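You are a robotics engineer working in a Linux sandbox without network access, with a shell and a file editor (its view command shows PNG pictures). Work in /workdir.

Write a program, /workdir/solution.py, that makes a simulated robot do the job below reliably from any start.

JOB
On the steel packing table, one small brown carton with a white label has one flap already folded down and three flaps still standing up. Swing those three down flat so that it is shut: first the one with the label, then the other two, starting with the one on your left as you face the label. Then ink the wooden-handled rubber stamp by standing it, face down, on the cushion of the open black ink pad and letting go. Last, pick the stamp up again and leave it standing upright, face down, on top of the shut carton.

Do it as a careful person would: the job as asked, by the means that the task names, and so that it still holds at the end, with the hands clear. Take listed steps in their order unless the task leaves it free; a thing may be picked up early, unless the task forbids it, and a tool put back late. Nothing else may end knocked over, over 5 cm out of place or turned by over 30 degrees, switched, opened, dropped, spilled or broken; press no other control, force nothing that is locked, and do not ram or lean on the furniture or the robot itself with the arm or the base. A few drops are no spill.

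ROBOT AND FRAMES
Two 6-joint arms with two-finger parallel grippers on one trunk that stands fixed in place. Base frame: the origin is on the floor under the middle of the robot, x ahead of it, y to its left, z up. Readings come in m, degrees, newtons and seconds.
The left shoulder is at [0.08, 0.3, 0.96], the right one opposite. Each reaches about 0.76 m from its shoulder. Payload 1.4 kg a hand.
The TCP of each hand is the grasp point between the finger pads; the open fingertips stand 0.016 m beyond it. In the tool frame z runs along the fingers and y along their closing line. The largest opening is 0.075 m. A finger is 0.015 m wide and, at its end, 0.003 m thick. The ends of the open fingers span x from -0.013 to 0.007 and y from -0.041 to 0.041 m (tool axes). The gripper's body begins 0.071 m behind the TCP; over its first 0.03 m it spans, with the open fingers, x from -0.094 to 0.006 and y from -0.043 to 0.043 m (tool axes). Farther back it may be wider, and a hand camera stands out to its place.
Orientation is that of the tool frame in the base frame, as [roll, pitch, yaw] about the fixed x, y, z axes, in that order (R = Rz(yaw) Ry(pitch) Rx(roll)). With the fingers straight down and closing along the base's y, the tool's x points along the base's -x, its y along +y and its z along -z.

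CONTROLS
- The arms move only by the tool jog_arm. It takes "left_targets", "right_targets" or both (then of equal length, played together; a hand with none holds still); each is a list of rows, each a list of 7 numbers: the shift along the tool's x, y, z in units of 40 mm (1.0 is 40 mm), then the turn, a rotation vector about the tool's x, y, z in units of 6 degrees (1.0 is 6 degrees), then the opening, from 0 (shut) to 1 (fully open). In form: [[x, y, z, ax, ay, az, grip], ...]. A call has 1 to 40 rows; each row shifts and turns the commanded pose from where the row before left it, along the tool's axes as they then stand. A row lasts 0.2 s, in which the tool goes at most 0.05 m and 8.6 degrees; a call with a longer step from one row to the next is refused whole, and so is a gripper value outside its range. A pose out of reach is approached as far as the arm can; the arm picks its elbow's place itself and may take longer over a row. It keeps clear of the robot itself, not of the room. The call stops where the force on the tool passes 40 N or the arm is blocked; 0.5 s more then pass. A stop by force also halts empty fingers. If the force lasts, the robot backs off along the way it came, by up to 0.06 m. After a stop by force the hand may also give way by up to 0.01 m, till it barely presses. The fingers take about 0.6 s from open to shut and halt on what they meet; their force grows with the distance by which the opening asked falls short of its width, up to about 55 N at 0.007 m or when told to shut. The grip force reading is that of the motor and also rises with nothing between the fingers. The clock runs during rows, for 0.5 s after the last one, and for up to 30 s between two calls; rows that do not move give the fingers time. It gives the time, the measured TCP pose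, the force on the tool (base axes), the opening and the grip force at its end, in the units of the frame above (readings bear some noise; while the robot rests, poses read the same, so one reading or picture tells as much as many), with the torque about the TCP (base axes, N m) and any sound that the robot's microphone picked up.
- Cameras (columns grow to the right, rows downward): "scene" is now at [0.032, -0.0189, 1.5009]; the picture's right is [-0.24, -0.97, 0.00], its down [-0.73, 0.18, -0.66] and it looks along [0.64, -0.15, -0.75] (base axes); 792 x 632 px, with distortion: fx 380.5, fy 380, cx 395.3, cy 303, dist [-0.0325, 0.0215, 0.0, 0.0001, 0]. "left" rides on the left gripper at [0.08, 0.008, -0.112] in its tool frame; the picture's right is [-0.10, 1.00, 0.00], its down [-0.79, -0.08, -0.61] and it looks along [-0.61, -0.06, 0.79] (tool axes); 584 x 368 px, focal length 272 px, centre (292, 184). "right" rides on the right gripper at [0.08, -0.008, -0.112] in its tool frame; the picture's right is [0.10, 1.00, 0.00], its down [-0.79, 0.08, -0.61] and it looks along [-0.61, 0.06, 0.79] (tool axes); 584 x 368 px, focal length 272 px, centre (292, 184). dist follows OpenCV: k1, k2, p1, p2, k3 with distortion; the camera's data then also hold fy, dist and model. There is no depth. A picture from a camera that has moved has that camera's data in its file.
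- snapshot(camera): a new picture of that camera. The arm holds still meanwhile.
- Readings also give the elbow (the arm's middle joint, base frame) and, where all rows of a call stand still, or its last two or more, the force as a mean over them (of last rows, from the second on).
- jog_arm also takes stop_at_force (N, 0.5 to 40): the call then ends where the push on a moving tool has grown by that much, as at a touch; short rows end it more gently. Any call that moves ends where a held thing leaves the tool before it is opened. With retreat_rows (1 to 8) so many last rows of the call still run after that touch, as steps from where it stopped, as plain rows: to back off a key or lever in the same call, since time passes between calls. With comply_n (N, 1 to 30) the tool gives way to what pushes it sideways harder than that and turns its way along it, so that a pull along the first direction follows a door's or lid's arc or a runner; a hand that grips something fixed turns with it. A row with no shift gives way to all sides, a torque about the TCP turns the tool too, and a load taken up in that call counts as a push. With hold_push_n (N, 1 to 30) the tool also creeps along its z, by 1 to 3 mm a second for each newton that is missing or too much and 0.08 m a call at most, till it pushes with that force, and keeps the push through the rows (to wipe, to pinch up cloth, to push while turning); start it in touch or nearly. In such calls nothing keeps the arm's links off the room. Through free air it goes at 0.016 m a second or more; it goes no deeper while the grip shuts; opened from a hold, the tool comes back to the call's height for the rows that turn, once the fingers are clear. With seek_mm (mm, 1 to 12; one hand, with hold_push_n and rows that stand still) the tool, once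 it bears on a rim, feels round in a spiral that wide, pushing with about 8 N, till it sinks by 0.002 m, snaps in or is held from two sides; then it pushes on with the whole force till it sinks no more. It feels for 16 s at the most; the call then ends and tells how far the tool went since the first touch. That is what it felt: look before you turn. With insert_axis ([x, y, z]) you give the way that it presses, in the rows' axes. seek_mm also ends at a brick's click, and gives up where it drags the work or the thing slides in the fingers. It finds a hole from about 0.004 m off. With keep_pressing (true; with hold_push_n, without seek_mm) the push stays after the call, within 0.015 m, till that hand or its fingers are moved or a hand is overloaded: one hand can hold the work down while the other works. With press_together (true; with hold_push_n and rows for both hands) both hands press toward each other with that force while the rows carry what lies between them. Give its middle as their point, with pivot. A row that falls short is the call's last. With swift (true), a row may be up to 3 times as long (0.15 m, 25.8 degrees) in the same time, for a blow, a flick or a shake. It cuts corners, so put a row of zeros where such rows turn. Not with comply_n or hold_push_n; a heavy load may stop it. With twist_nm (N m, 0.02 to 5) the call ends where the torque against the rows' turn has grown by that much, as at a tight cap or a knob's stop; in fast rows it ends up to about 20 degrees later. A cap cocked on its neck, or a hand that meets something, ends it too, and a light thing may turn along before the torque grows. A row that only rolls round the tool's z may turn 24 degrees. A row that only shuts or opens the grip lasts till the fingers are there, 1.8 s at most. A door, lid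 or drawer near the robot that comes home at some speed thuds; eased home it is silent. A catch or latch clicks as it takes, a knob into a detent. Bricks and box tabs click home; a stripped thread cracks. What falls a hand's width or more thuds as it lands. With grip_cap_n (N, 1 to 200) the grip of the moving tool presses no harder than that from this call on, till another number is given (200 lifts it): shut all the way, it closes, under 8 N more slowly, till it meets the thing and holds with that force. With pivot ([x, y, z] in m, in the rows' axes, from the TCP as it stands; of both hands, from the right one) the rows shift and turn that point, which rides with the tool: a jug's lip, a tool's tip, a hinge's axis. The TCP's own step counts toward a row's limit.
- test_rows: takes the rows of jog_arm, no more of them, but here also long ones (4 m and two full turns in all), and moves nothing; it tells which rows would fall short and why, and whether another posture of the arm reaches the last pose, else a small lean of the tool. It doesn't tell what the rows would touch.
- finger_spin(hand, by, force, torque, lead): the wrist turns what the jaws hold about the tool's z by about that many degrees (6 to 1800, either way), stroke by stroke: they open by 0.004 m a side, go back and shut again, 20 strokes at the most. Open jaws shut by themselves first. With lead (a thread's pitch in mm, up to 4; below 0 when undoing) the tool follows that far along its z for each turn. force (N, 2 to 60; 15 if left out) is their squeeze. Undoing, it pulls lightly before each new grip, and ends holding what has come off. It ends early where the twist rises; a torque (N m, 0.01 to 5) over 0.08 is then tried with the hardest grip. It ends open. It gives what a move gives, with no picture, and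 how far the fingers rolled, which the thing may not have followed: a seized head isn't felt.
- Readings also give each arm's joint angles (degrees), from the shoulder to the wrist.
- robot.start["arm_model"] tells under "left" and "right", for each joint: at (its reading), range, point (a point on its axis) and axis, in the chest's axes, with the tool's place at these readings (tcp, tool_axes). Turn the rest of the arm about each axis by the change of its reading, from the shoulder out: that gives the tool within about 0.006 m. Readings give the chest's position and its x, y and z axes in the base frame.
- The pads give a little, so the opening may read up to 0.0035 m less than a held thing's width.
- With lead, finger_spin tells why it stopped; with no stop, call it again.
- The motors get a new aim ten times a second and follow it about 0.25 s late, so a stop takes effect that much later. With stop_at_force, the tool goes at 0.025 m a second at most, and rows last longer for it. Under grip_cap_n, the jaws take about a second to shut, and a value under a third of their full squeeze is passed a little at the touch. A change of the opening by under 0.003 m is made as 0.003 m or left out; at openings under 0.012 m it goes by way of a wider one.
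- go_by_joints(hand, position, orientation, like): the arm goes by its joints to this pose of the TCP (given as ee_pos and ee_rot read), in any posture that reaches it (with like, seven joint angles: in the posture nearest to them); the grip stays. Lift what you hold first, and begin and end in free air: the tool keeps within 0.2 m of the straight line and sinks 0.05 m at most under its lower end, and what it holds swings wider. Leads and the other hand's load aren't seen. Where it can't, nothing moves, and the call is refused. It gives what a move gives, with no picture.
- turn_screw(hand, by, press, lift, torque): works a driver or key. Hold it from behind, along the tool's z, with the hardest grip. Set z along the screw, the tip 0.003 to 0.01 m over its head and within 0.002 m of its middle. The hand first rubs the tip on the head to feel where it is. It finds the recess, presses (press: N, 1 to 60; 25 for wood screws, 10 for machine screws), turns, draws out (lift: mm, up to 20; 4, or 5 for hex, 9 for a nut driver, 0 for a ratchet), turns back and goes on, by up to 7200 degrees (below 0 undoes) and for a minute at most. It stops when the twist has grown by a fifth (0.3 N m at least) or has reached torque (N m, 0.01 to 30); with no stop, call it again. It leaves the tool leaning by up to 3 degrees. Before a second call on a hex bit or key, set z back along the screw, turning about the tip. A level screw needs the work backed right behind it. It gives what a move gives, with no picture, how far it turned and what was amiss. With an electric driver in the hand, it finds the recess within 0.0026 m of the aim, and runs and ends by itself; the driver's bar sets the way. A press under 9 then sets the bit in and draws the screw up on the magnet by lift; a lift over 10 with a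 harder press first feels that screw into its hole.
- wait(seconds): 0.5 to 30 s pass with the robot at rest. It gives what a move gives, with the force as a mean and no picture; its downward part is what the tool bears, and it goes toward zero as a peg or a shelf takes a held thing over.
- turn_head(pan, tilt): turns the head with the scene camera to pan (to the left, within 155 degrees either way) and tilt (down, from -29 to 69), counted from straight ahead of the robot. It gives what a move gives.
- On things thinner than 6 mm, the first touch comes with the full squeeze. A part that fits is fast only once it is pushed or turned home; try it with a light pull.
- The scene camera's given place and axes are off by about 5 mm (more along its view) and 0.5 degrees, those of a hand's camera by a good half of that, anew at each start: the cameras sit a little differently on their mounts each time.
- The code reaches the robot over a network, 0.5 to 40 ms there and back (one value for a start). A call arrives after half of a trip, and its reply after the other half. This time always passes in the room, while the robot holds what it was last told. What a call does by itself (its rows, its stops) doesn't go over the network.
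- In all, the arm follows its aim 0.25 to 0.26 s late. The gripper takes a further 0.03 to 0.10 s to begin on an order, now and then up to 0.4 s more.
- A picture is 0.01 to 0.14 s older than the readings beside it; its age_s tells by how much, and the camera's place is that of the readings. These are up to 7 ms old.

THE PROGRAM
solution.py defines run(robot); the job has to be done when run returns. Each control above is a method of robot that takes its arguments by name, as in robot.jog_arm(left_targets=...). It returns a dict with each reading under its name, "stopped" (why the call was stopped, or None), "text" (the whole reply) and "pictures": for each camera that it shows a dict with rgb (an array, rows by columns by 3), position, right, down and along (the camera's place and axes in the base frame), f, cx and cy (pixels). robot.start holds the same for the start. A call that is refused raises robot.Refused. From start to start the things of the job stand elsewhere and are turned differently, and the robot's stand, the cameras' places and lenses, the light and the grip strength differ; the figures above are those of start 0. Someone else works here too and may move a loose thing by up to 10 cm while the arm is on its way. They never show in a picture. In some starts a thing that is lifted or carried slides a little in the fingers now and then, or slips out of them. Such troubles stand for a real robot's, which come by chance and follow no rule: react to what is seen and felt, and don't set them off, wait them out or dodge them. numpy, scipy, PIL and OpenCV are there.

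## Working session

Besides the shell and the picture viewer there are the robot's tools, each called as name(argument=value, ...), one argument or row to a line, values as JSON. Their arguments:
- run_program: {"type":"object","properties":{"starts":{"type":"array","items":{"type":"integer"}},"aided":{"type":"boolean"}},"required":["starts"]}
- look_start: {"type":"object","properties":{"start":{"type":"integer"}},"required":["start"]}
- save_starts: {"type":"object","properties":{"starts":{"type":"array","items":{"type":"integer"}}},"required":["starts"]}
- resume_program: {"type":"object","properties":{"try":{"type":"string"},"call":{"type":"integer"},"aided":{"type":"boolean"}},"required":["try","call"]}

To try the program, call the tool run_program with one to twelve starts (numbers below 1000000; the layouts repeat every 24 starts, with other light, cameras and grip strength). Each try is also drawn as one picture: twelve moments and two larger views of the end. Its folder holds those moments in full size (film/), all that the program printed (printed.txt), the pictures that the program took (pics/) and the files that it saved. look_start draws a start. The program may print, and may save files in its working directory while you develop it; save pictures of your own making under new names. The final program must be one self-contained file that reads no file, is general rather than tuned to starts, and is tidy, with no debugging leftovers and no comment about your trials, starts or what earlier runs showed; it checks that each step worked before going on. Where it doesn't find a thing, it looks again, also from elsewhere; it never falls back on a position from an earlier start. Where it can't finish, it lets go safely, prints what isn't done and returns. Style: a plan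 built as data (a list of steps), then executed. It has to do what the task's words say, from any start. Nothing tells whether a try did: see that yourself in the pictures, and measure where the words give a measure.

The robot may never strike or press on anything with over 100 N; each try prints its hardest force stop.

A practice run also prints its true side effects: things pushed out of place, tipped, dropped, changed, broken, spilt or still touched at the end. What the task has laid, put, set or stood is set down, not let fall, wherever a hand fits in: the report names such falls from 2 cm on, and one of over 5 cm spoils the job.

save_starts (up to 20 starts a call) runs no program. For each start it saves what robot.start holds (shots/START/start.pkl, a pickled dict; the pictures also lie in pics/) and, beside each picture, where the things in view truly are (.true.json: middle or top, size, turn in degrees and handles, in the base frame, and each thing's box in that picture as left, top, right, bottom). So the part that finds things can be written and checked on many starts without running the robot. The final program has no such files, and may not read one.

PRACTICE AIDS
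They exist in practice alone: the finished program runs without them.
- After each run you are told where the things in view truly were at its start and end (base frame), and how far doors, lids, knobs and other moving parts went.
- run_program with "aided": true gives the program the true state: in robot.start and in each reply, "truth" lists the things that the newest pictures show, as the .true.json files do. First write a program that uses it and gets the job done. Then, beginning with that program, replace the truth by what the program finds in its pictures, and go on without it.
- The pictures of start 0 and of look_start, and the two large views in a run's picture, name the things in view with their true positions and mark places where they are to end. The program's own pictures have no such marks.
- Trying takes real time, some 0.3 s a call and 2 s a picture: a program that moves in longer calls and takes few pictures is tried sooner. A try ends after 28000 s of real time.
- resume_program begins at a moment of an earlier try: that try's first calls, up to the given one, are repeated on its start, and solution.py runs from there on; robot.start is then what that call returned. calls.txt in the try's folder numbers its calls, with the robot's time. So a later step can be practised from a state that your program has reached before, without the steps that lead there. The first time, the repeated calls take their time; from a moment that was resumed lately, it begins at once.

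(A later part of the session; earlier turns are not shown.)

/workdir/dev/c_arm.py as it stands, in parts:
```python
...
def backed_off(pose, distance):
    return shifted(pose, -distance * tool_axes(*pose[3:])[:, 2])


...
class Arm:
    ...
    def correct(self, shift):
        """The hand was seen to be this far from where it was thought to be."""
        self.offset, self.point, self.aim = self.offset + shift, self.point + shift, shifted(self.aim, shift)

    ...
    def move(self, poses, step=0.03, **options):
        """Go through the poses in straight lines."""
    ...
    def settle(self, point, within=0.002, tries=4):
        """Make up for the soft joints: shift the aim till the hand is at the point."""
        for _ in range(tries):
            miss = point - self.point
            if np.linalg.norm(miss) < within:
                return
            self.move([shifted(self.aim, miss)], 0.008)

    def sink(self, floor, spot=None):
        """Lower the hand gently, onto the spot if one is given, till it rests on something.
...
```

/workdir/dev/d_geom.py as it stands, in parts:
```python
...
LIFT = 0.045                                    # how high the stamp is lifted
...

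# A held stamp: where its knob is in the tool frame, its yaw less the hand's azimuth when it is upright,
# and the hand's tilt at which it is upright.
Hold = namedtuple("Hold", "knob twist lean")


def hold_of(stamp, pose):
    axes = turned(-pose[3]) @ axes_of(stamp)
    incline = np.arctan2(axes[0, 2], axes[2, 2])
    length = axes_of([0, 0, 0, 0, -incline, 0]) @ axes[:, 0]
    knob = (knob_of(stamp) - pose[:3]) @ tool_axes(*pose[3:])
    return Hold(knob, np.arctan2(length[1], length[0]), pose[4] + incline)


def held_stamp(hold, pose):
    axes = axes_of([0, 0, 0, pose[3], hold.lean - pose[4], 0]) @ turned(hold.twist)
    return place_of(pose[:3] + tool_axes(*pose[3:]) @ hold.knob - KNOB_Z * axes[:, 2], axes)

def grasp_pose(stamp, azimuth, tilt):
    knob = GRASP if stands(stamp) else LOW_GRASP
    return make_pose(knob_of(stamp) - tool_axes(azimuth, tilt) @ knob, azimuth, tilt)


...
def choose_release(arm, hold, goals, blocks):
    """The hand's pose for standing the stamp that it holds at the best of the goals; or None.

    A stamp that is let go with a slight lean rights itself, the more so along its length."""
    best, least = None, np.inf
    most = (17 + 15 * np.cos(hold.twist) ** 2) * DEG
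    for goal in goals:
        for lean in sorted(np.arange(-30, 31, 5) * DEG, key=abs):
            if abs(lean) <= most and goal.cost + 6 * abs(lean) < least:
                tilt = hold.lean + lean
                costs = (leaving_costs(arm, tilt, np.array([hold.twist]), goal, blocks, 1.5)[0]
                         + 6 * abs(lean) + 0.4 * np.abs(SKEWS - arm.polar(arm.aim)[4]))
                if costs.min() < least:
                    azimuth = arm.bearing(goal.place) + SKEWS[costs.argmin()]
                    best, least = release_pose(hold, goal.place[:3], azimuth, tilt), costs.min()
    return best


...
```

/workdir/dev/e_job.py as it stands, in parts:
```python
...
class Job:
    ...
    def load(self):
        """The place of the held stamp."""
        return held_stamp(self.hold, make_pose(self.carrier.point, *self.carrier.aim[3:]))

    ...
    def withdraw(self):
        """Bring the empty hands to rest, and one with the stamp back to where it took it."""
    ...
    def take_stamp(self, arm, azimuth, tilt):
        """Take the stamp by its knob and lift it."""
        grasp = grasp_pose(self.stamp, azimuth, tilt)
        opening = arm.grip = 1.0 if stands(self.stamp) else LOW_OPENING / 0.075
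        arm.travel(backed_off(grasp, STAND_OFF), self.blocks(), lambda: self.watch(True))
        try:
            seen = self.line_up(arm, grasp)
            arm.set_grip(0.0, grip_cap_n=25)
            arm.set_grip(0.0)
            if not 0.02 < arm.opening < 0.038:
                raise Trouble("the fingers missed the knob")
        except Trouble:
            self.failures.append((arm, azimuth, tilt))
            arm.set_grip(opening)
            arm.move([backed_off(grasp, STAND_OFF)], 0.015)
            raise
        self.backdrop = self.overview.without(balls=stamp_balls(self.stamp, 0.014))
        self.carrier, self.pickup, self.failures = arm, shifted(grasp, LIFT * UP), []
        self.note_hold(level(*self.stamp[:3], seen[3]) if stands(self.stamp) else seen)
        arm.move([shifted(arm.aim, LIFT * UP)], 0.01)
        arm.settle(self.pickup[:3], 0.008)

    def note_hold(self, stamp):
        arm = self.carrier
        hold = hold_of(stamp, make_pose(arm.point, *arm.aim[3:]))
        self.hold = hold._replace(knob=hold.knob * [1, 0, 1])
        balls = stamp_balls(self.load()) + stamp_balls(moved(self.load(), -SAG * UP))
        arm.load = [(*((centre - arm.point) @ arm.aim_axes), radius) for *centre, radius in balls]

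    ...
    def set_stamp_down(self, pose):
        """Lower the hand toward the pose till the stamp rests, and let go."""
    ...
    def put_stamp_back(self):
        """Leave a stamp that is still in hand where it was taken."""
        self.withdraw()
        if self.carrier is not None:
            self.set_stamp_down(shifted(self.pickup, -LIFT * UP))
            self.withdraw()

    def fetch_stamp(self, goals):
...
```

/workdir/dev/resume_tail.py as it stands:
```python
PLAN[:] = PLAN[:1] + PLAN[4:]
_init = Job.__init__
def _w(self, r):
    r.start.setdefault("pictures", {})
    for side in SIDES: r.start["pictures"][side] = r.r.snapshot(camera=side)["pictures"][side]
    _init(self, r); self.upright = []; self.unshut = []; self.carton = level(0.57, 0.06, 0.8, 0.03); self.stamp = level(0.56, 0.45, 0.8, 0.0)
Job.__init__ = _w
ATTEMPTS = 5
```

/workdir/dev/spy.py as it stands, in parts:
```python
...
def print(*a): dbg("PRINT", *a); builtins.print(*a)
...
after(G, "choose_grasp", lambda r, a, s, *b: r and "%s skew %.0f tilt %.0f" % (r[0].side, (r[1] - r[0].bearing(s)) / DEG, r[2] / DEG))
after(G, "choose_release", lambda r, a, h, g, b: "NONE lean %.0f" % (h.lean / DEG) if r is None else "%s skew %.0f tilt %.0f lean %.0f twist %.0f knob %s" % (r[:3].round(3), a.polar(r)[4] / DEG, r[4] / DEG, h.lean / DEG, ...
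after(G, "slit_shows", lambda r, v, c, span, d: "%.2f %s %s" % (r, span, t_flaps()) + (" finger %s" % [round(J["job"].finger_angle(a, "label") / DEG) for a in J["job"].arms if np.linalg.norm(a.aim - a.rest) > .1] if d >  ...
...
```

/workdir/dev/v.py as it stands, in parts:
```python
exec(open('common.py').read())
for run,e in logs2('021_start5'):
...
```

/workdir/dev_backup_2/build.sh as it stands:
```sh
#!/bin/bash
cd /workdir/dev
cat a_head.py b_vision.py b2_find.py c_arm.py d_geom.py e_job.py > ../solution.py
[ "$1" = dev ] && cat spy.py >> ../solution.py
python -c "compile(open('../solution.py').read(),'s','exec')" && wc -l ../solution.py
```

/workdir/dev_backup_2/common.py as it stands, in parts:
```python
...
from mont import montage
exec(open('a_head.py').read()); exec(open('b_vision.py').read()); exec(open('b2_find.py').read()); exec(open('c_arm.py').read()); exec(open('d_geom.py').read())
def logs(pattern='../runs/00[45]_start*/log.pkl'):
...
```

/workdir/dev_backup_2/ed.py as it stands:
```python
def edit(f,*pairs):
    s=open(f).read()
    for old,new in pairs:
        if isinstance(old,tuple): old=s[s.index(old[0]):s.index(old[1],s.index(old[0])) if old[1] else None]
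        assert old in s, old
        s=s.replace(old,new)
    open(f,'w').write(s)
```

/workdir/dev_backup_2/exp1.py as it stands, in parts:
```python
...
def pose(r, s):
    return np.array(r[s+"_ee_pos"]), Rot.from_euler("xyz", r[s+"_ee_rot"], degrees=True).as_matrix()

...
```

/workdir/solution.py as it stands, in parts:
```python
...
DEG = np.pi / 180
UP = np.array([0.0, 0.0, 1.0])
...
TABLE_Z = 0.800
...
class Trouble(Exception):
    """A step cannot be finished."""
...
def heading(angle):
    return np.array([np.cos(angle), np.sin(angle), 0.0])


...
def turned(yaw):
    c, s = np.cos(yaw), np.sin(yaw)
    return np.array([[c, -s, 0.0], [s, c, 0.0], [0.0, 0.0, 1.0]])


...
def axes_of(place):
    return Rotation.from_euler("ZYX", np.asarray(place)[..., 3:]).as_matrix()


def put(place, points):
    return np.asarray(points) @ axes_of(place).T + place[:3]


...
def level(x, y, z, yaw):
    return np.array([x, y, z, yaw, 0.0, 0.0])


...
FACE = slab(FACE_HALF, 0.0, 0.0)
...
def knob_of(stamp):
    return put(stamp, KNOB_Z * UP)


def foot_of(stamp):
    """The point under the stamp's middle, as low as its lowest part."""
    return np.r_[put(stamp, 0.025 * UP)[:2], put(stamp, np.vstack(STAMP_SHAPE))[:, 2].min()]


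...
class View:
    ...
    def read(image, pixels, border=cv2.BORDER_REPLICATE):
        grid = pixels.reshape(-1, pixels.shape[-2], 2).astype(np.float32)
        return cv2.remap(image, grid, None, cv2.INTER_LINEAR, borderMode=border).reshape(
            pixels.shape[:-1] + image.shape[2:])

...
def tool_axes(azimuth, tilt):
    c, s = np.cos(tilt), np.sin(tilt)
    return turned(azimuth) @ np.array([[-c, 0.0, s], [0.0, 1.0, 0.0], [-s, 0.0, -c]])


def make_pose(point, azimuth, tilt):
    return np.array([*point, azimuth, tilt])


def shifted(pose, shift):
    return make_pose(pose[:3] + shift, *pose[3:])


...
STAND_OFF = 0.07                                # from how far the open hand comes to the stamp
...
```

```bash
cd /workdir/dev; cut -c1-220 ../runs/024_start5/out.txt | grep -v "best_of" | head -80
```

```text
  [6] find_carton [16 -5  0] -0 flaps [93.3, 90.2, 88.2] (7s)
  [7] find_carton [16 -5  0] -1 flaps [93.3, 90.2, 88.2] (7s)
  [7] find_pad [11 -7  0] -0 (6s)
  [7] find_stamp LIES [192.   0.  90.] mid [0.562 0.479 0.816] err [11 -7 -3] true yaw -169.0 tilt 99 n=4 L0.64 0.50 L0.42 0.27 margin -124 true margin -130
  [7] choose_low_grasp NONE
  [7] choose_low_grasp left skew 71 tilt 30
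  [11] fit_about m 0.78 shift [-5 24  5] turn [-8.  9.  0.]
  [12] set_grip 0.76 knob-read(tool) [-2  6 45] yaw -169 tilt 99 open 0.0586 lag [-3 -5  8]
PRINT stand the stamp on the ink pad's cushion: the stamp seems to have moved
  [15] find_carton [16 -5  0] -0 flaps [93.3, 90.2, 88.2] (7s)
  [15] find_pad [11 -7  0] -0
  [15] find_stamp LIES [191.   0.  90.] mid [0.563 0.48  0.816] err [12 -6 -3] true yaw -169.0 tilt 99 n=4 L0.65 L0.65 0.50 L0.39 margin -124 true margin -130
PRINT stand the stamp on the ink pad's cushion: not yet done
  [16] find_carton [16 -5  0] -0 flaps [93.3, 90.2, 88.2] (8s)
  [16] find_pad [11 -7  0] -0
  [16] find_stamp LIES [192.   0.  90.] mid [0.562 0.48  0.816] err [11 -6 -3] true yaw -169.0 tilt 99 n=4 L0.64 L0.64 0.48 L0.38 margin -124 true margin -130
  [16] choose_low_grasp NONE
  [16] choose_low_grasp left skew 71 tilt 50
  [20] fit_about m 0.79 shift [-2 32  8] turn [-8.  7. -2.]
  [22] fit_about m 0.73 shift [ 0 -5  2] turn [-4.  7. -4.]
  [26] fit_about m 0.63 shift [-6 -3  0] turn [-3.  3.  1.]
  [28] fit_about m 0.61 shift [-4 -7  2] turn [ 2. -0. -0.]
  [32] fit_about m 0.67 shift [ 6  4 -4] turn [ 2. -6. -3.]
  [36] fit_about m 0.66 shift [-9 -5  1] turn [ 4. -4.  2.]
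  [40] fit_about m 0.71 shift [6 3 3] turn [ 5. -5. -2.]
  [41] set_grip 0.76 knob-read(tool) [ 11  -7 -34] yaw -167 tilt 89 open 0.0582 lag [19  7 19]
PRINT stand the stamp on the ink pad's cushion: the fingers do not get round the knob
  [44] find_carton [16 -5  0] -1 flaps [93.3, 90.2, 88.2] (6s)
  [44] find_pad [11 -7  0] -0
  [44] find_stamp LIES [195.   0.  90.] mid [0.554 0.472 0.816] err [10 -8  0] true yaw -164.0 tilt 89 n=5 L0.81 L0.81 L0.37 0.32 0.22 margin -132 true margin -128
PRINT stand the stamp on the ink pad's cushion: not yet done
  [45] find_carton [16 -5  0] -1 flaps [93.3, 90.2, 88.2] (7s)
  [45] find_pad [11 -7  0] -0
  [45] find_stamp LIES [195.   0.  90.] mid [0.554 0.472 0.816] err [10 -8  0] true yaw -164.0 tilt 89 n=5 L0.81 L0.81 L0.38 0.32 0.23 margin -132 true margin -128
  [45] choose_low_grasp left skew -60 tilt 30
  [50] fit_about m 0.72 shift [  8  -5 -13] turn [ 5. -1.  2.]
  [53] fit_about m 0.64 shift [-1 -3  1] turn [ 4. -0.  2.]
  [57] fit_about m 0.56 shift [ 1 -4  0] turn [4. 1. 0.]
  [57] line_up offset [ 1 -8  1] miss [-3 -3  6] (10s)
  !!! moved rubber stamp [13  3 -1] yaw -164.0 -164.0 tilt 89 call 58
  [59] set_grip 0.0 knob-read(tool) [-32 -13  -3] yaw -163 tilt 89 open 0.0322 lag [ 3  7 20]
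  [61] take_stamp knob-read(tool) [-32 -15  -3] yaw -164 tilt 90 open 0.0322 lag [-4 -2 -3] (22s)
  [61] choose_release [0.422 0.324 0.87 ] skew 91 tilt -41 lean -56 twist -93 knob [-2  0  6]
  [70] fit_about m 0.52 shift [ -2   3 -15] turn [3. 8. 3.]
  [70] has_slid SLID !!!
  [70] choose_release [0.423 0.323 0.884] skew 91 tilt -44 lean -59 twist -92 knob [-13   0  15]
  [75] fit_about m 0.52 shift [  0  -2 -12] turn [3. 9. 1.]
  [75] has_slid SLID !!!
  [75] choose_release [0.422 0.327 0.895] skew 91 tilt -48 lean -63 twist -93 knob [-20   0  25]
  [80] fit_about m 0.50 shift [ 0 -2 -5] turn [1. 8. 1.]
  [91] sink off [0 0] False z 0.865 knob-read(tool) [  8 -17  -2] yaw 1 tilt 21 open 0.0301 lag [-1 -1  5] true margin -284 (6s)
PRINT stand the stamp on the ink pad's cushion: the stamp found nothing to rest on
PRINT stand the stamp on the ink pad's cushion: the left arm has no clear way
PRINT stand the stamp on the ink pad's cushion: not yet done
  [93] find_carton [16 -5  0] -0 flaps [93.3, 90.2, 88.2] (6s)
  [93] find_pad [11 -7  0] -0
  [93] choose_release [0.423 0.185 0.895] skew -91 tilt -48 lean -63 twist -93 knob [-20   0  25]
PRINT stand the stamp on the ink pad's cushion: the left arm has no clear way
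PRINT stand the stamp on the ink pad's cushion: the left arm has no clear way
PRINT stand the stamp on the ink pad's cushion: not yet done
  [94] find_carton [16 -5  0] -1 flaps [93.3, 90.2, 88.2] (6s)
  [94] find_pad [11 -7  0] -0
  [94] choose_release [0.423 0.185 0.895] skew -91 tilt -48 lean -63 twist -93 knob [-20   0  25]
PRINT stand the stamp on the ink pad's cushion: the left arm has no clear way
PRINT stand the stamp on the ink pad's cushion: the left arm has no clear way
PRINT stand the stamp on the ink pad's cushion: not yet done
PRINT let go of the stamp: the left arm has no clear way
PRINT let go of the stamp: the left arm has no clear way
PRINT let go of the stamp: not yet done
PRINT let go of the stamp: the left arm has no clear way
PRINT let go of the stamp: the left arm has no clear way
PRINT let go of the stamp: not yet done
PRINT let go of the stamp: the left arm has no clear way
PRINT let go of the stamp: the left arm has no clear way
PRINT let go of the stamp: not yet done
PRINT let go of the stamp: the left arm has no clear way
PRINT let go of the stamp: the left arm has no clear way
PRINT let go of the stamp: not yet done
PRINT let go of the stamp: the left arm has no clear way
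PRINT let go of the stamp: the left arm has no clear way
```

View /workdir/runs/024_start5/film.png

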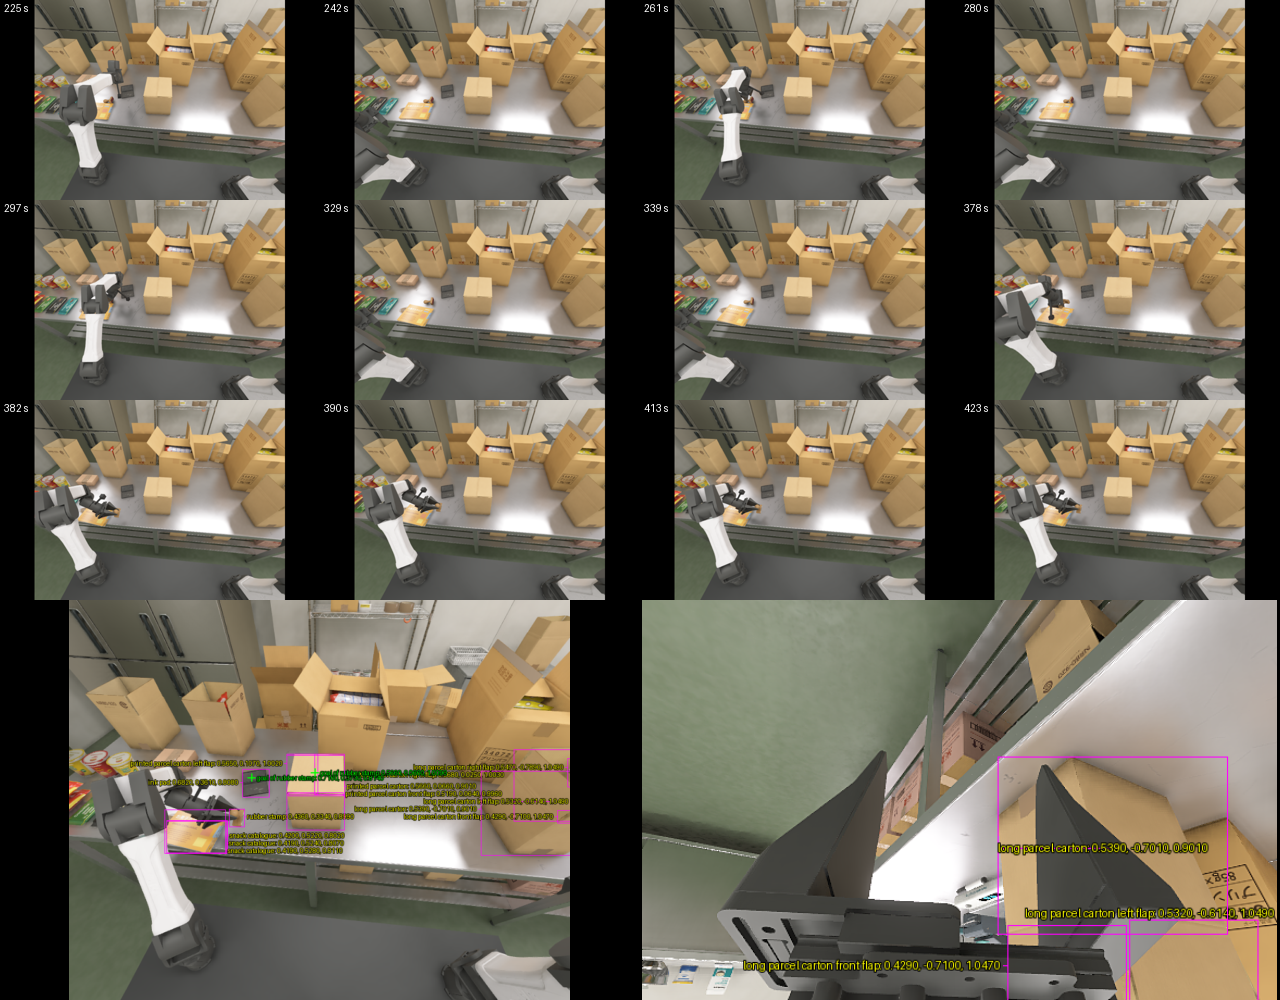

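```bash
cd /workdir/dev; cp -r /workdir/dev /tmp/dev_bak_$(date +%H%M); cat > /tmp/e1.py <<'EOF'
import sys; sys.path.insert(0,'/workdir/dev')
from ed import edit
edit('d_geom.py',
('''# A held stamp: where its knob is in the tool frame, its yaw less the hand's azimuth when it is upright,
# and the hand's tilt at which it is upright.
Hold = namedtuple("Hold", "knob twist lean")


def hold_of(stamp, pose):
    axes = turned(-pose[3]) @ axes_of(stamp)
    incline = np.arctan2(axes[0, 2], axes[2, 2])
    length = axes_of([0, 0, 0, 0, -incline, 0]) @ axes[:, 0]
    knob = (knob_of(stamp) - pose[:3]) @ tool_axes(*pose[3:])
    return Hold(knob, np.arctan2(length[1], length[0]), pose[4] + incline)


def held_stamp(hold, pose):
    axes = axes_of([0, 0, 0, pose[3], hold.lean - pose[4], 0]) @ turned(hold.twist)
''','''# A held stamp: where its knob is in the tool frame, the hand's tilt at which it is most upright,
# and, at that tilt, its slant toward one finger and its yaw less the hand's azimuth.
Hold = namedtuple("Hold", "knob lean slant twist")
BETWEEN_PADS = ((-0.02, 0.0, -0.02), (0.005, 0.0, 0.012))      # the bounds of a held knob's middle


def hold_of(stamp, pose):
    incline, slant, twist = Rotation.from_matrix(turned(-pose[3]) @ axes_of(stamp)).as_euler("YXZ")
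    knob = (knob_of(stamp) - pose[:3]) @ tool_axes(*pose[3:])
    return Hold(np.clip(knob, *BETWEEN_PADS), pose[4] + incline, slant, twist)


def held_stamp(hold, pose):
    axes = axes_of([0, 0, 0, pose[3], hold.lean - pose[4], hold.slant]) @ turned(hold.twist)
'''),
('''    most = (17 + 15 * np.cos(hold.twist) ** 2) * DEG
''','''    most = (17 + 15 * heading(hold.twist)[:2] ** 2) * DEG
'''),
('''            if abs(lean) <= most and goal.cost + 6 * abs(lean) < least:''',
'''            if np.linalg.norm((lean, hold.slant) / most) <= 1 and goal.cost + 6 * abs(lean) < least:'''))
edit('e_job.py',
('''        hold = hold_of(stamp, make_pose(arm.point, *arm.aim[3:]))
        self.hold = hold._replace(knob=hold.knob * [1, 0, 1])
''','''        self.hold = hold_of(stamp, make_pose(arm.point, *arm.aim[3:]))
'''),
('''        """Leave a stamp that is still in hand where it was taken."""
        self.withdraw()
        if self.carrier is not None:
            self.set_stamp_down(shifted(self.pickup, -LIFT * UP))
            self.withdraw()
''','''        """Set down a stamp that is still in hand: where it was taken, or, with no way back, where it is."""
        with suppress(Trouble):
            self.withdraw()
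        if self.carrier is not None:
            self.set_stamp_down(shifted(self.carrier.aim, (TABLE_Z - foot_of(self.load())[2]) * UP))
        self.withdraw()
'''))
EOF
python /tmp/e1.py; sed -i 's/knob %s" % (r\[:3\].round(3), a.polar(r)\[4\] \/ DEG, r\[4\] \/ DEG, h.lean \/ DEG, h.twist \/ DEG, mm(h.knob))/slant %.0f knob %s" % (r[:3].round(3), a.polar(r)[4] \/ DEG, r[4] \/ DEG, h.lean \/ DEG, h.twist \/ DEG, h.slant \/ DEG, mm(h.knob))/' spy.py; grep -n "choose_release" spy.py | cut -c1-330
cat > /tmp/t.py <<'EOF'
exec(open('common.py').read())
rng=np.random.default_rng(1)
for _ in range(5):
    st=np.r_[0.5,0.3,0.816,rng.uniform(-3,3),0,90*DEG]
    h=axes_of(st)[:,2]; az=np.arctan2(h[1],h[0])+rng.choice([0,np.pi])+rng.uniform(-.7,.7)
    p=grasp_pose(st,az,0.5); H=hold_of(st,p); b=held_stamp(H,p)
    print(np.abs(put(b,FACE)-put(st,FACE)).max(), np.round(np.array(H[1:])/DEG), H.knob)
st=level(.5,.3,.8,1.0); p=grasp_pose(st,0.3,0.7); print(hold_of(st,p))
EOF
cp /tmp/t.py t_hold.py; python t_hold.py; ./build.sh dev; cat resume_tail.py >> ../solution.py; echo "ATTEMPTS = 8" >> ../solution.py
```

```text
90:after(G, "choose_release", lambda r, a, h, g, b: "NONE lean %.0f" % (h.lean / DEG) if r is None else "%s skew %.0f tilt %.0f lean %.0f twist %.0f slant %.0f knob %s" % (r[:3].round(3), a.polar(r)[4] / DEG, r[4] / DEG, h.lean / DEG, h.twist / DEG, h.slant / DEG, mm(h.knob)))
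5.551115123125783e-17 [-61.  29. -90.] [-0.002  0.     0.003]
0.0 [-61.  15. -90.] [-0.002  0.     0.003]
0.0 [119.  -7.  90.] [-0.002  0.     0.003]
1.1102230246251565e-16 [-61.  38. -90.] [-0.002  0.     0.003]
5.551115123125783e-17 [-61.  14. -90.] [-0.002  0.     0.003]
Hold(knob=array([-0.007,  0.   , -0.004]), lean=np.float64(0.7), slant=np.float64(0.0), twist=np.float64(0.7))
1641 ../solution.py
```

resume_program(
  try="022_start5",
  call=97,
  aided=true,
)

```text
start 5: the program ran to its end; ended at 562 s after 132 calls; force stops 0; side effects: stamp tipped; catalogue was pushed out of place; picture: runs/025_start5/film.png
truly, at the start (base frame, m): printed parcel carton front flap middle [0.468, 0.062, 1.048], turned to -1.7 degrees (shut 90.0, open -10.0); printed parcel carton left flap middle [0.562, 0.154, 1.049], turned to -0.0 degrees (shut 90.0, open -10.0); printed parcel carton right flap middle [0.57, -0.023, 1.049], turned to -1.0 degrees (shut 90.0, open -10.0); rubber stamp middle [0.517, 0.368, 0.839], turned -112.0 degrees; ink pad top [0.716, 0.373, 0.814], turned 109.0 degrees; printed parcel carton middle [0.566, 0.066, 0.901], turned -88.0 degrees; snack catalogue middle [0.454, 0.531, 0.802], turned -85.0 degrees; snack catalogue middle [0.454, 0.534, 0.807], turned -87.0 degrees; snack catalogue middle [0.454, 0.537, 0.811], turned -88.0 degrees; ink pad middle [0.682, 0.361, 0.808], turned 109.0 degrees; printed parcel carton back flap middle [0.613, 0.068, 0.999], turned to 90.0 degrees (shut 90.0, open -10.0); long parcel carton left flap middle [0.532, -0.614, 1.049], turned to 1.4 degrees (shut 90.0, open -10.0); long parcel carton middle [0.539, -0.701, 0.901], turned -85.0 degrees
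truly, at the end (base frame, m): printed parcel carton front flap middle [0.519, 0.064, 0.996], turned to 93.3 degrees (shut 90.0, open -10.0); printed parcel carton left flap middle [0.565, 0.107, 1.002], turned to 90.2 degrees (shut 90.0, open -10.0); printed parcel carton right flap middle [0.568, 0.025, 1.003], turned to 88.2 degrees (shut 90.0, open -10.0); rubber stamp middle [0.576, 0.524, 0.817], turned -178.0 degrees; ink pad top [0.716, 0.373, 0.814], turned 109.0 degrees; printed parcel carton middle [0.566, 0.066, 0.901], turned -88.0 degrees; long parcel carton front flap middle [0.429, -0.71, 1.047], turned to -10.0 degrees (shut 90.0, open -10.0); snack catalogue middle [0.469, 0.588, 0.811], turned -90.0 degrees; snack catalogue middle [0.469, 0.583, 0.807], turned -90.0 degrees; snack catalogue middle [0.475, 0.58, 0.802], turned -84.0 degrees; long parcel carton left flap middle [0.532, -0.614, 1.049], turned to 1.4 degrees (shut 90.0, open -10.0); chocolate bar middle [0.48, 0.79, 0.807], turned 0.0 degrees; long parcel carton middle [0.539, -0.701, 0.901], turned -85.0 degrees; long parcel carton right flap middle [0.547, -0.789, 1.049], turned to 0.0 degrees (shut 90.0, open -10.0); chocolate bar middle [0.48, 0.89, 0.807], turned 0.0 degrees
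truly, parts that move: printed parcel carton front flap turns from 90 (shut) to -10 (open) degrees: -1.7 at the start, -1.7 to 93.3 on the way, 93.3 at the end; printed parcel carton left flap turns from 90 (shut) to -10 (open) degrees: -0 at the start, -0 to 90.2 on the way, 90.2 at the end; printed parcel carton right flap turns from 90 (shut) to -10 (open) degrees: -1 at the start, -1 to 88.2 on the way, 88.2 at the end; printed parcel carton back flap turns from 90 (shut) to -10 (open) degrees: 90 at the start, 90 to 90 on the way, 90 at the end; long parcel carton left flap turns from 90 (shut) to -10 (open) degrees: 1.4 at the start, 1.4 to 1.4 on the way, 1.4 at the end; long parcel carton front flap turns from 90 (shut) to -10 (open) degrees: -10 at the start, -10 to -10 on the way, -10 at the end; long parcel carton right flap turns from 90 (shut) to -10 (open) degrees: 0 at the start, 0 to 0 on the way, 0 at the end; half packed parcel carton left flap turns from 90 (shut) to -10 (open) degrees: -6.2 at the start, -6.2 to -6.2 on the way, -6.2 at the end
stand the stamp on the ink pad's cushion: the stamp seems to have moved
stand the stamp on the ink pad's cushion: not yet done
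stand the stamp on the ink pad's cushion: the left arm did not get there: stopped in row 1 (left hand): the held thing left the tool; the commanded pose is now the measured one
stand the stamp on the ink pad's cushion: not yet done
stand the stamp on the ink pad's cushion: the stamp seems to have moved
stand the stamp on the ink pad's cushion: not yet done
stand the stamp on the ink pad's cushion: the fingers do not get round the knob
stand the stamp on the ink pad's cushion: not yet done
stand the stamp on the ink pad's cushion: the left arm did not get there: stopped in row 3 (left hand): the arm was blocked (hand on something outside); the commanded pose is now the measured one
stand the stamp on the ink pad's cushion: not yet done
stand the stamp on the ink pad's cushion: the stamp is not where it was seen
stand the stamp on the ink pad's cushion: not yet done
stand the stamp on the ink pad's cushion: the stamp is not where it was seen
stand the stamp on the ink pad's cushion: not yet done
stand the stamp on the ink pad's cushion: no hand can take the stamp
stand the stamp on the ink pad's cushion: not yet done
Not done: stand the stamp on the ink pad's cushion; stand the stamp on the carton
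```

```bash
cd /workdir/dev; cut -c1-200 ../runs/025_start5/out.txt | grep -vE "best_of|find_carton|find_pad" | head -90
```

```text
  [7] find_stamp LIES [192.   0.  90.] mid [0.562 0.479 0.816] err [11 -7 -3] true yaw -169.0 tilt 99 n=4 L0.64 0.50 L0.42 0.27 margin -124 true margin -130
  [7] choose_low_grasp NONE
  [7] choose_low_grasp left skew 71 tilt 30
  [13] fit_about m 0.77 shift [-4 24  6] turn [-8.  9.  0.]
  [14] set_grip 0.76 knob-read(tool) [ 7  9 55] yaw -169 tilt 99 open 0.0586 lag [-1 -5  8]
PRINT stand the stamp on the ink pad's cushion: the stamp seems to have moved
  [17] find_stamp LIES [191.   0.  90.] mid [0.562 0.479 0.816] err [11 -7 -3] true yaw -169.0 tilt 99 n=4 L0.65 L0.65 0.51 L0.37 margin -124 true margin -130
PRINT stand the stamp on the ink pad's cushion: not yet done
  [18] find_stamp LIES [192.   0.  90.] mid [0.562 0.479 0.816] err [11 -7 -3] true yaw -169.0 tilt 99 n=4 L0.65 L0.65 0.50 L0.39 margin -124 true margin -130
  [18] choose_low_grasp NONE
  [18] choose_low_grasp left skew 71 tilt 50
  [22] fit_about m 0.79 shift [-3 32  7] turn [-9.  7. -2.]
  [26] fit_about m 0.74 shift [ 1 -7  3] turn [-6.  7. -5.]
  [30] fit_about m 0.63 shift [-4 -4  0] turn [-7.  7. -6.]
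  [32] fit_about m 0.62 shift [-2  3  0] turn [ 1. -1. -1.]
  [32] line_up offset [  8 -24 -11] miss [-1  2 -1] (16s)
  [34] set_grip 0.0 knob-read(tool) [ 14  -5 -41] yaw -172 tilt 92 open 0.0278 lag [ 8  1 16]
  !!! stopped call 36 stopped in row 1 (left hand): the held thing left the tool; the commanded pose is now the measured one | time_s: 313.0 left_ee_pos: [0.5357, 0.5167, 0.8489] left_ee_rot: [178.9, 
PRINT stand the stamp on the ink pad's cushion: the left arm did not get there: stopped in row 1 (left hand): the held thing left the tool; the commanded pose is now the measured one
  [38] find_stamp LIES [190.   0.  90.] mid [0.544 0.476 0.816] err [12 -5 -1] true yaw -168.0 tilt 93 n=4 L0.72 0.42 L0.35 0.29 margin -143 true margin -140
PRINT stand the stamp on the ink pad's cushion: not yet done
  [39] find_stamp LIES [190.   0.  90.] mid [0.545 0.476 0.816] err [13 -5 -1] true yaw -168.0 tilt 93 n=4 L0.70 L0.70 0.43 L0.34 margin -143 true margin -140
  [39] choose_low_grasp NONE
  [39] choose_low_grasp left skew 84 tilt 30
  [45] fit_about m 0.78 shift [-21  -6 -24] turn [-1.  5.  2.]
  [46] set_grip 0.76 knob-read(tool) [ 13 -34  28] yaw -168 tilt 93 open 0.0574 lag [-2  0 -9]
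PRINT stand the stamp on the ink pad's cushion: the stamp seems to have moved
  [49] find_stamp LIES [189.   0.  90.] mid [0.545 0.476 0.816] err [13 -5 -1] true yaw -168.0 tilt 93 n=4 L0.72 L0.72 0.43 L0.34 margin -143 true margin -140
PRINT stand the stamp on the ink pad's cushion: not yet done
  [50] find_stamp LIES [190.   0.  90.] mid [0.545 0.476 0.816] err [13 -5 -1] true yaw -168.0 tilt 93 n=4 L0.70 L0.70 0.39 L0.35 margin -143 true margin -140
  [50] choose_low_grasp NONE
  [50] choose_low_grasp left skew 84 tilt 50
  [56] fit_about m 0.72 shift [ 0 -5 -4] turn [-1.  0.  2.]
  [59] fit_about m 0.68 shift [-4  1  2] turn [0. 1. 2.]
  [63] fit_about m 0.61 shift [ 0 -6  0] turn [0. 0. 2.]
  [67] fit_about m 0.62 shift [ 3  7 -3] turn [-0.  0.  2.]
  [71] fit_about m 0.60 shift [-1  3  0] turn [-1.  0.  3.]
  [75] fit_about m 0.60 shift [-6 -3  2] turn [ 2.  1. -1.]
  [79] fit_about m 0.63 shift [ 7 -1 -2] turn [-0.  0.  1.]
  [80] set_grip 0.76 knob-read(tool) [  8   0 -39] yaw -169 tilt 93 open 0.0574 lag [18 41 90]
PRINT stand the stamp on the ink pad's cushion: the fingers do not get round the knob
  [83] find_stamp LIES [189.   0.  90.] mid [0.545 0.475 0.816] err [12 -6 -1] true yaw -170.0 tilt 93 n=4 L0.75 L0.75 0.42 L0.35 margin -143 true margin -140
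PRINT stand the stamp on the ink pad's cushion: not yet done
  [84] find_stamp LIES [189.   0.  90.] mid [0.545 0.475 0.816] err [12 -6 -1] true yaw -170.0 tilt 93 n=4 L0.75 L0.74 0.42 L0.35 margin -143 true margin -140
  [84] choose_low_grasp NONE
  [84] choose_low_grasp left skew 69 tilt 30
  [88] fit_about m 0.78 shift [ 3  2 -2] turn [0. 1. 2.]
  [91] fit_about m 0.76 shift [-4  2  0] turn [0. 1. 2.]
  !!! moved rubber stamp [ 7 11  0] yaw -170.0 -175.0 tilt 93 call 94
  [95] fit_about m 0.77 shift [ 9 13 -1] turn [ 1.  1. -3.]
  [99] fit_about m 0.75 shift [10  8 -2] turn [ 1.  1. -6.]
  !!! moved rubber stamp [9 8 0] yaw -178.0 -180.0 tilt 93 call 100
  [103] fit_about m 0.71 shift [10  9 -3] turn [ 1.  3. -5.]
  !!! moved rubber stamp [17 16  0] yaw -180.0 -180.0 tilt 93 call 104
  !!! stopped call 105 stopped in row 3 (left hand): the arm was blocked (hand on something outside); the commanded pose is now the measured one | time_s: 459.8 left_ee_pos: [0.5627, 0.5605, 0.8389] l
  [106] set_grip 0.76 knob-read(tool) [ 22 -15 -25] yaw -180 tilt 93 open 0.0574 lag [ 2  1 -1]
PRINT stand the stamp on the ink pad's cushion: the left arm did not get there: stopped in row 3 (left hand): the arm was blocked (hand on something outside); the commanded pose is now the measured on
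  [109] find_stamp LIES [182.   0.  90.] mid [0.588 0.518 0.816] err [12 -6 -1] true yaw -178.0 tilt 93 n=5 L0.75 0.46 0.36 L0.36 L0.18 margin -111 true margin -162
PRINT stand the stamp on the ink pad's cushion: not yet done
  [110] find_stamp LIES [183.   0.  90.] mid [0.588 0.518 0.816] err [12 -6 -1] true yaw -178.0 tilt 93 n=5 L0.75 L0.75 0.47 0.36 L0.36 margin -111 true margin -162 (3s)
  [110] choose_low_grasp left skew 44 tilt 40
  [115] fit_about m 0.71 shift [-25 -31  12] turn [1. 1. 0.]
  [116] set_grip 0.76 knob-read(tool) [41 -6  2] yaw -178 tilt 93 open 0.0574 lag [-3 -7  9]
PRINT stand the stamp on the ink pad's cushion: the stamp is not where it was seen
  [119] find_stamp LIES [182.   0.  90.] mid [0.589 0.518 0.816] err [13 -6 -1] true yaw -178.0 tilt 93 n=5 L0.74 L0.74 L0.52 0.44 0.36 margin -111 true margin -162
PRINT stand the stamp on the ink pad's cushion: not yet done
  [120] find_stamp LIES [182.   0.  90.] mid [0.588 0.518 0.816] err [12 -6 -1] true yaw -178.0 tilt 93 n=5 L0.75 L0.74 0.45 0.36 L0.36 margin -111 true margin -162
  [120] choose_low_grasp left skew 28 tilt 40
  [124] fit_about m 0.69 shift [-24 -32  12] turn [-1.  5.  1.]
  [125] set_grip 0.76 knob-read(tool) [ 36 -26   7] yaw -178 tilt 93 open 0.0574 lag [-4 -9  9]
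PRINT stand the stamp on the ink pad's cushion: the stamp is not where it was seen
  [128] find_stamp LIES [182.   0.  90.] mid [0.588 0.518 0.816] err [12 -6 -1] true yaw -178.0 tilt 93 n=5 L0.75 L0.75 L0.52 0.47 0.36 margin -111 true margin -162
PRINT stand the stamp on the ink pad's cushion: not yet done
  [129] find_stamp LIES [182.   0.  90.] mid [0.588 0.518 0.816] err [12 -6 -1] true yaw -178.0 tilt 93 n=5 L0.75 L0.75 0.47 0.36 L0.36 margin -111 true margin -162
  [129] choose_low_grasp NONE
  [129] choose_low_grasp NONE
PRINT stand the stamp on the ink pad's cushion: no hand can take the stamp
  [130] find_stamp LIES [182.   0.  90.] mid [0.588 0.518 0.816] err [12 -6 -1] true yaw -178.0 tilt 93 n=17 L0.75 L0.75 L0.75 L0.64 L0.64 L0.51 margin -111 true margin -162 (21s)
PRINT stand the stamp on the ink pad's cushion: not yet done
PRINT Not done: stand the stamp on the ink pad's cushion; stand the stamp on the carton
END [93.3, 90.2, 88.2] ([0.576, 0.524, 0.817], 93) calls 130 real 444 s
```

```bash
cd /workdir/dev; cat > t_lag.py <<'EOF'
import pickle,glob,numpy as np,collections
L=collections.defaultdict(list)
for f in sorted(glob.glob('../runs/0[12][0189]_*/log.pkl')):
    if not any(k in f for k in ('018','019','020','021')): continue
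    for e in pickle.load(open(f,'rb')):
        s=e['state']
        if not s: continue
        for side,a in zip(('left','right'),s['arms']):
            lag=np.array(e['read'][side+'_ee_pos'])+a['offset']-a['aim'][:3]
            L[(tuple(e['who'][:2]),s['carrier']==side)].append((np.linalg.norm(lag),f.split('/')[-2]))
for k,v in L.items():
    a=np.array([x[0] for x in v])*1000
    print(k,len(a),np.percentile(a,[50,90,99,100]).round(),max(v)[1])
EOF
python t_lag.py
```

```text
(('overviews', 'survey_carton'), False) 392 [ 3.  5. 10. 10.] 021_start5
(('watch', 'travel'), False) 621 [ 3.  5. 10. 17.] 018_start8022
(('sight_carton', 'fold'), False) 56 [3. 5. 7. 7.] 020_start8039
(('level_label_flap', 'fold'), False) 832 [ 5. 10. 13. 14.] 019_start8028
(('overviews', 'survey'), False) 342 [ 3.  6. 12. 19.] 018_start8022
(('sight_stamp', 'line_up'), False) 428 [ 3.  7. 15. 19.] 018_start8017
(('watch', 'travel'), True) 125 [ 5. 12. 23. 27.] 018_start8022
(('sight_stamp', 'has_slid'), True) 62 [ 5. 13. 20. 25.] 018_start8017
(('sight_stamp', 'has_slid'), False) 62 [2. 4. 5. 5.] 019_start8026
(('overviews', 'survey'), True) 2 [10. 11. 11. 11.] 019_start8030
(('side_views', 'survey'), False) 16 [3. 6. 7. 7.] 021_start5
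```

```bash
cd /workdir/dev; cat > /tmp/e1.py <<'EOF'
import sys; sys.path.insert(0,'/workdir/dev')
from ed import edit
edit('c_arm.py',
('''                return
            self.move([shifted(self.aim, miss)], 0.008)
''','''                return
            if np.linalg.norm(self.aim[:3] - self.point) > 0.04:
                raise Trouble(f"something is in the {self.side} hand's way")
            self.move([shifted(self.aim, miss)], 0.008)
'''))
edit('e_job.py',
('''        grasp = grasp_pose(self.stamp, azimuth, tilt)
        opening = arm.grip''','''        grasp, offset = grasp_pose(self.stamp, azimuth, tilt), arm.offset
        opening = arm.grip'''),
('''            arm.move([backed_off(grasp, STAND_OFF)], 0.015)
            raise
''','''            arm.move([backed_off(grasp, STAND_OFF)], 0.015)
            arm.correct(offset - arm.offset)
            raise
'''))
EOF
python /tmp/e1.py; ./build.sh dev; echo 'DROPS += [False]' >> ../solution.py
```

```text
1644 ../solution.py
```

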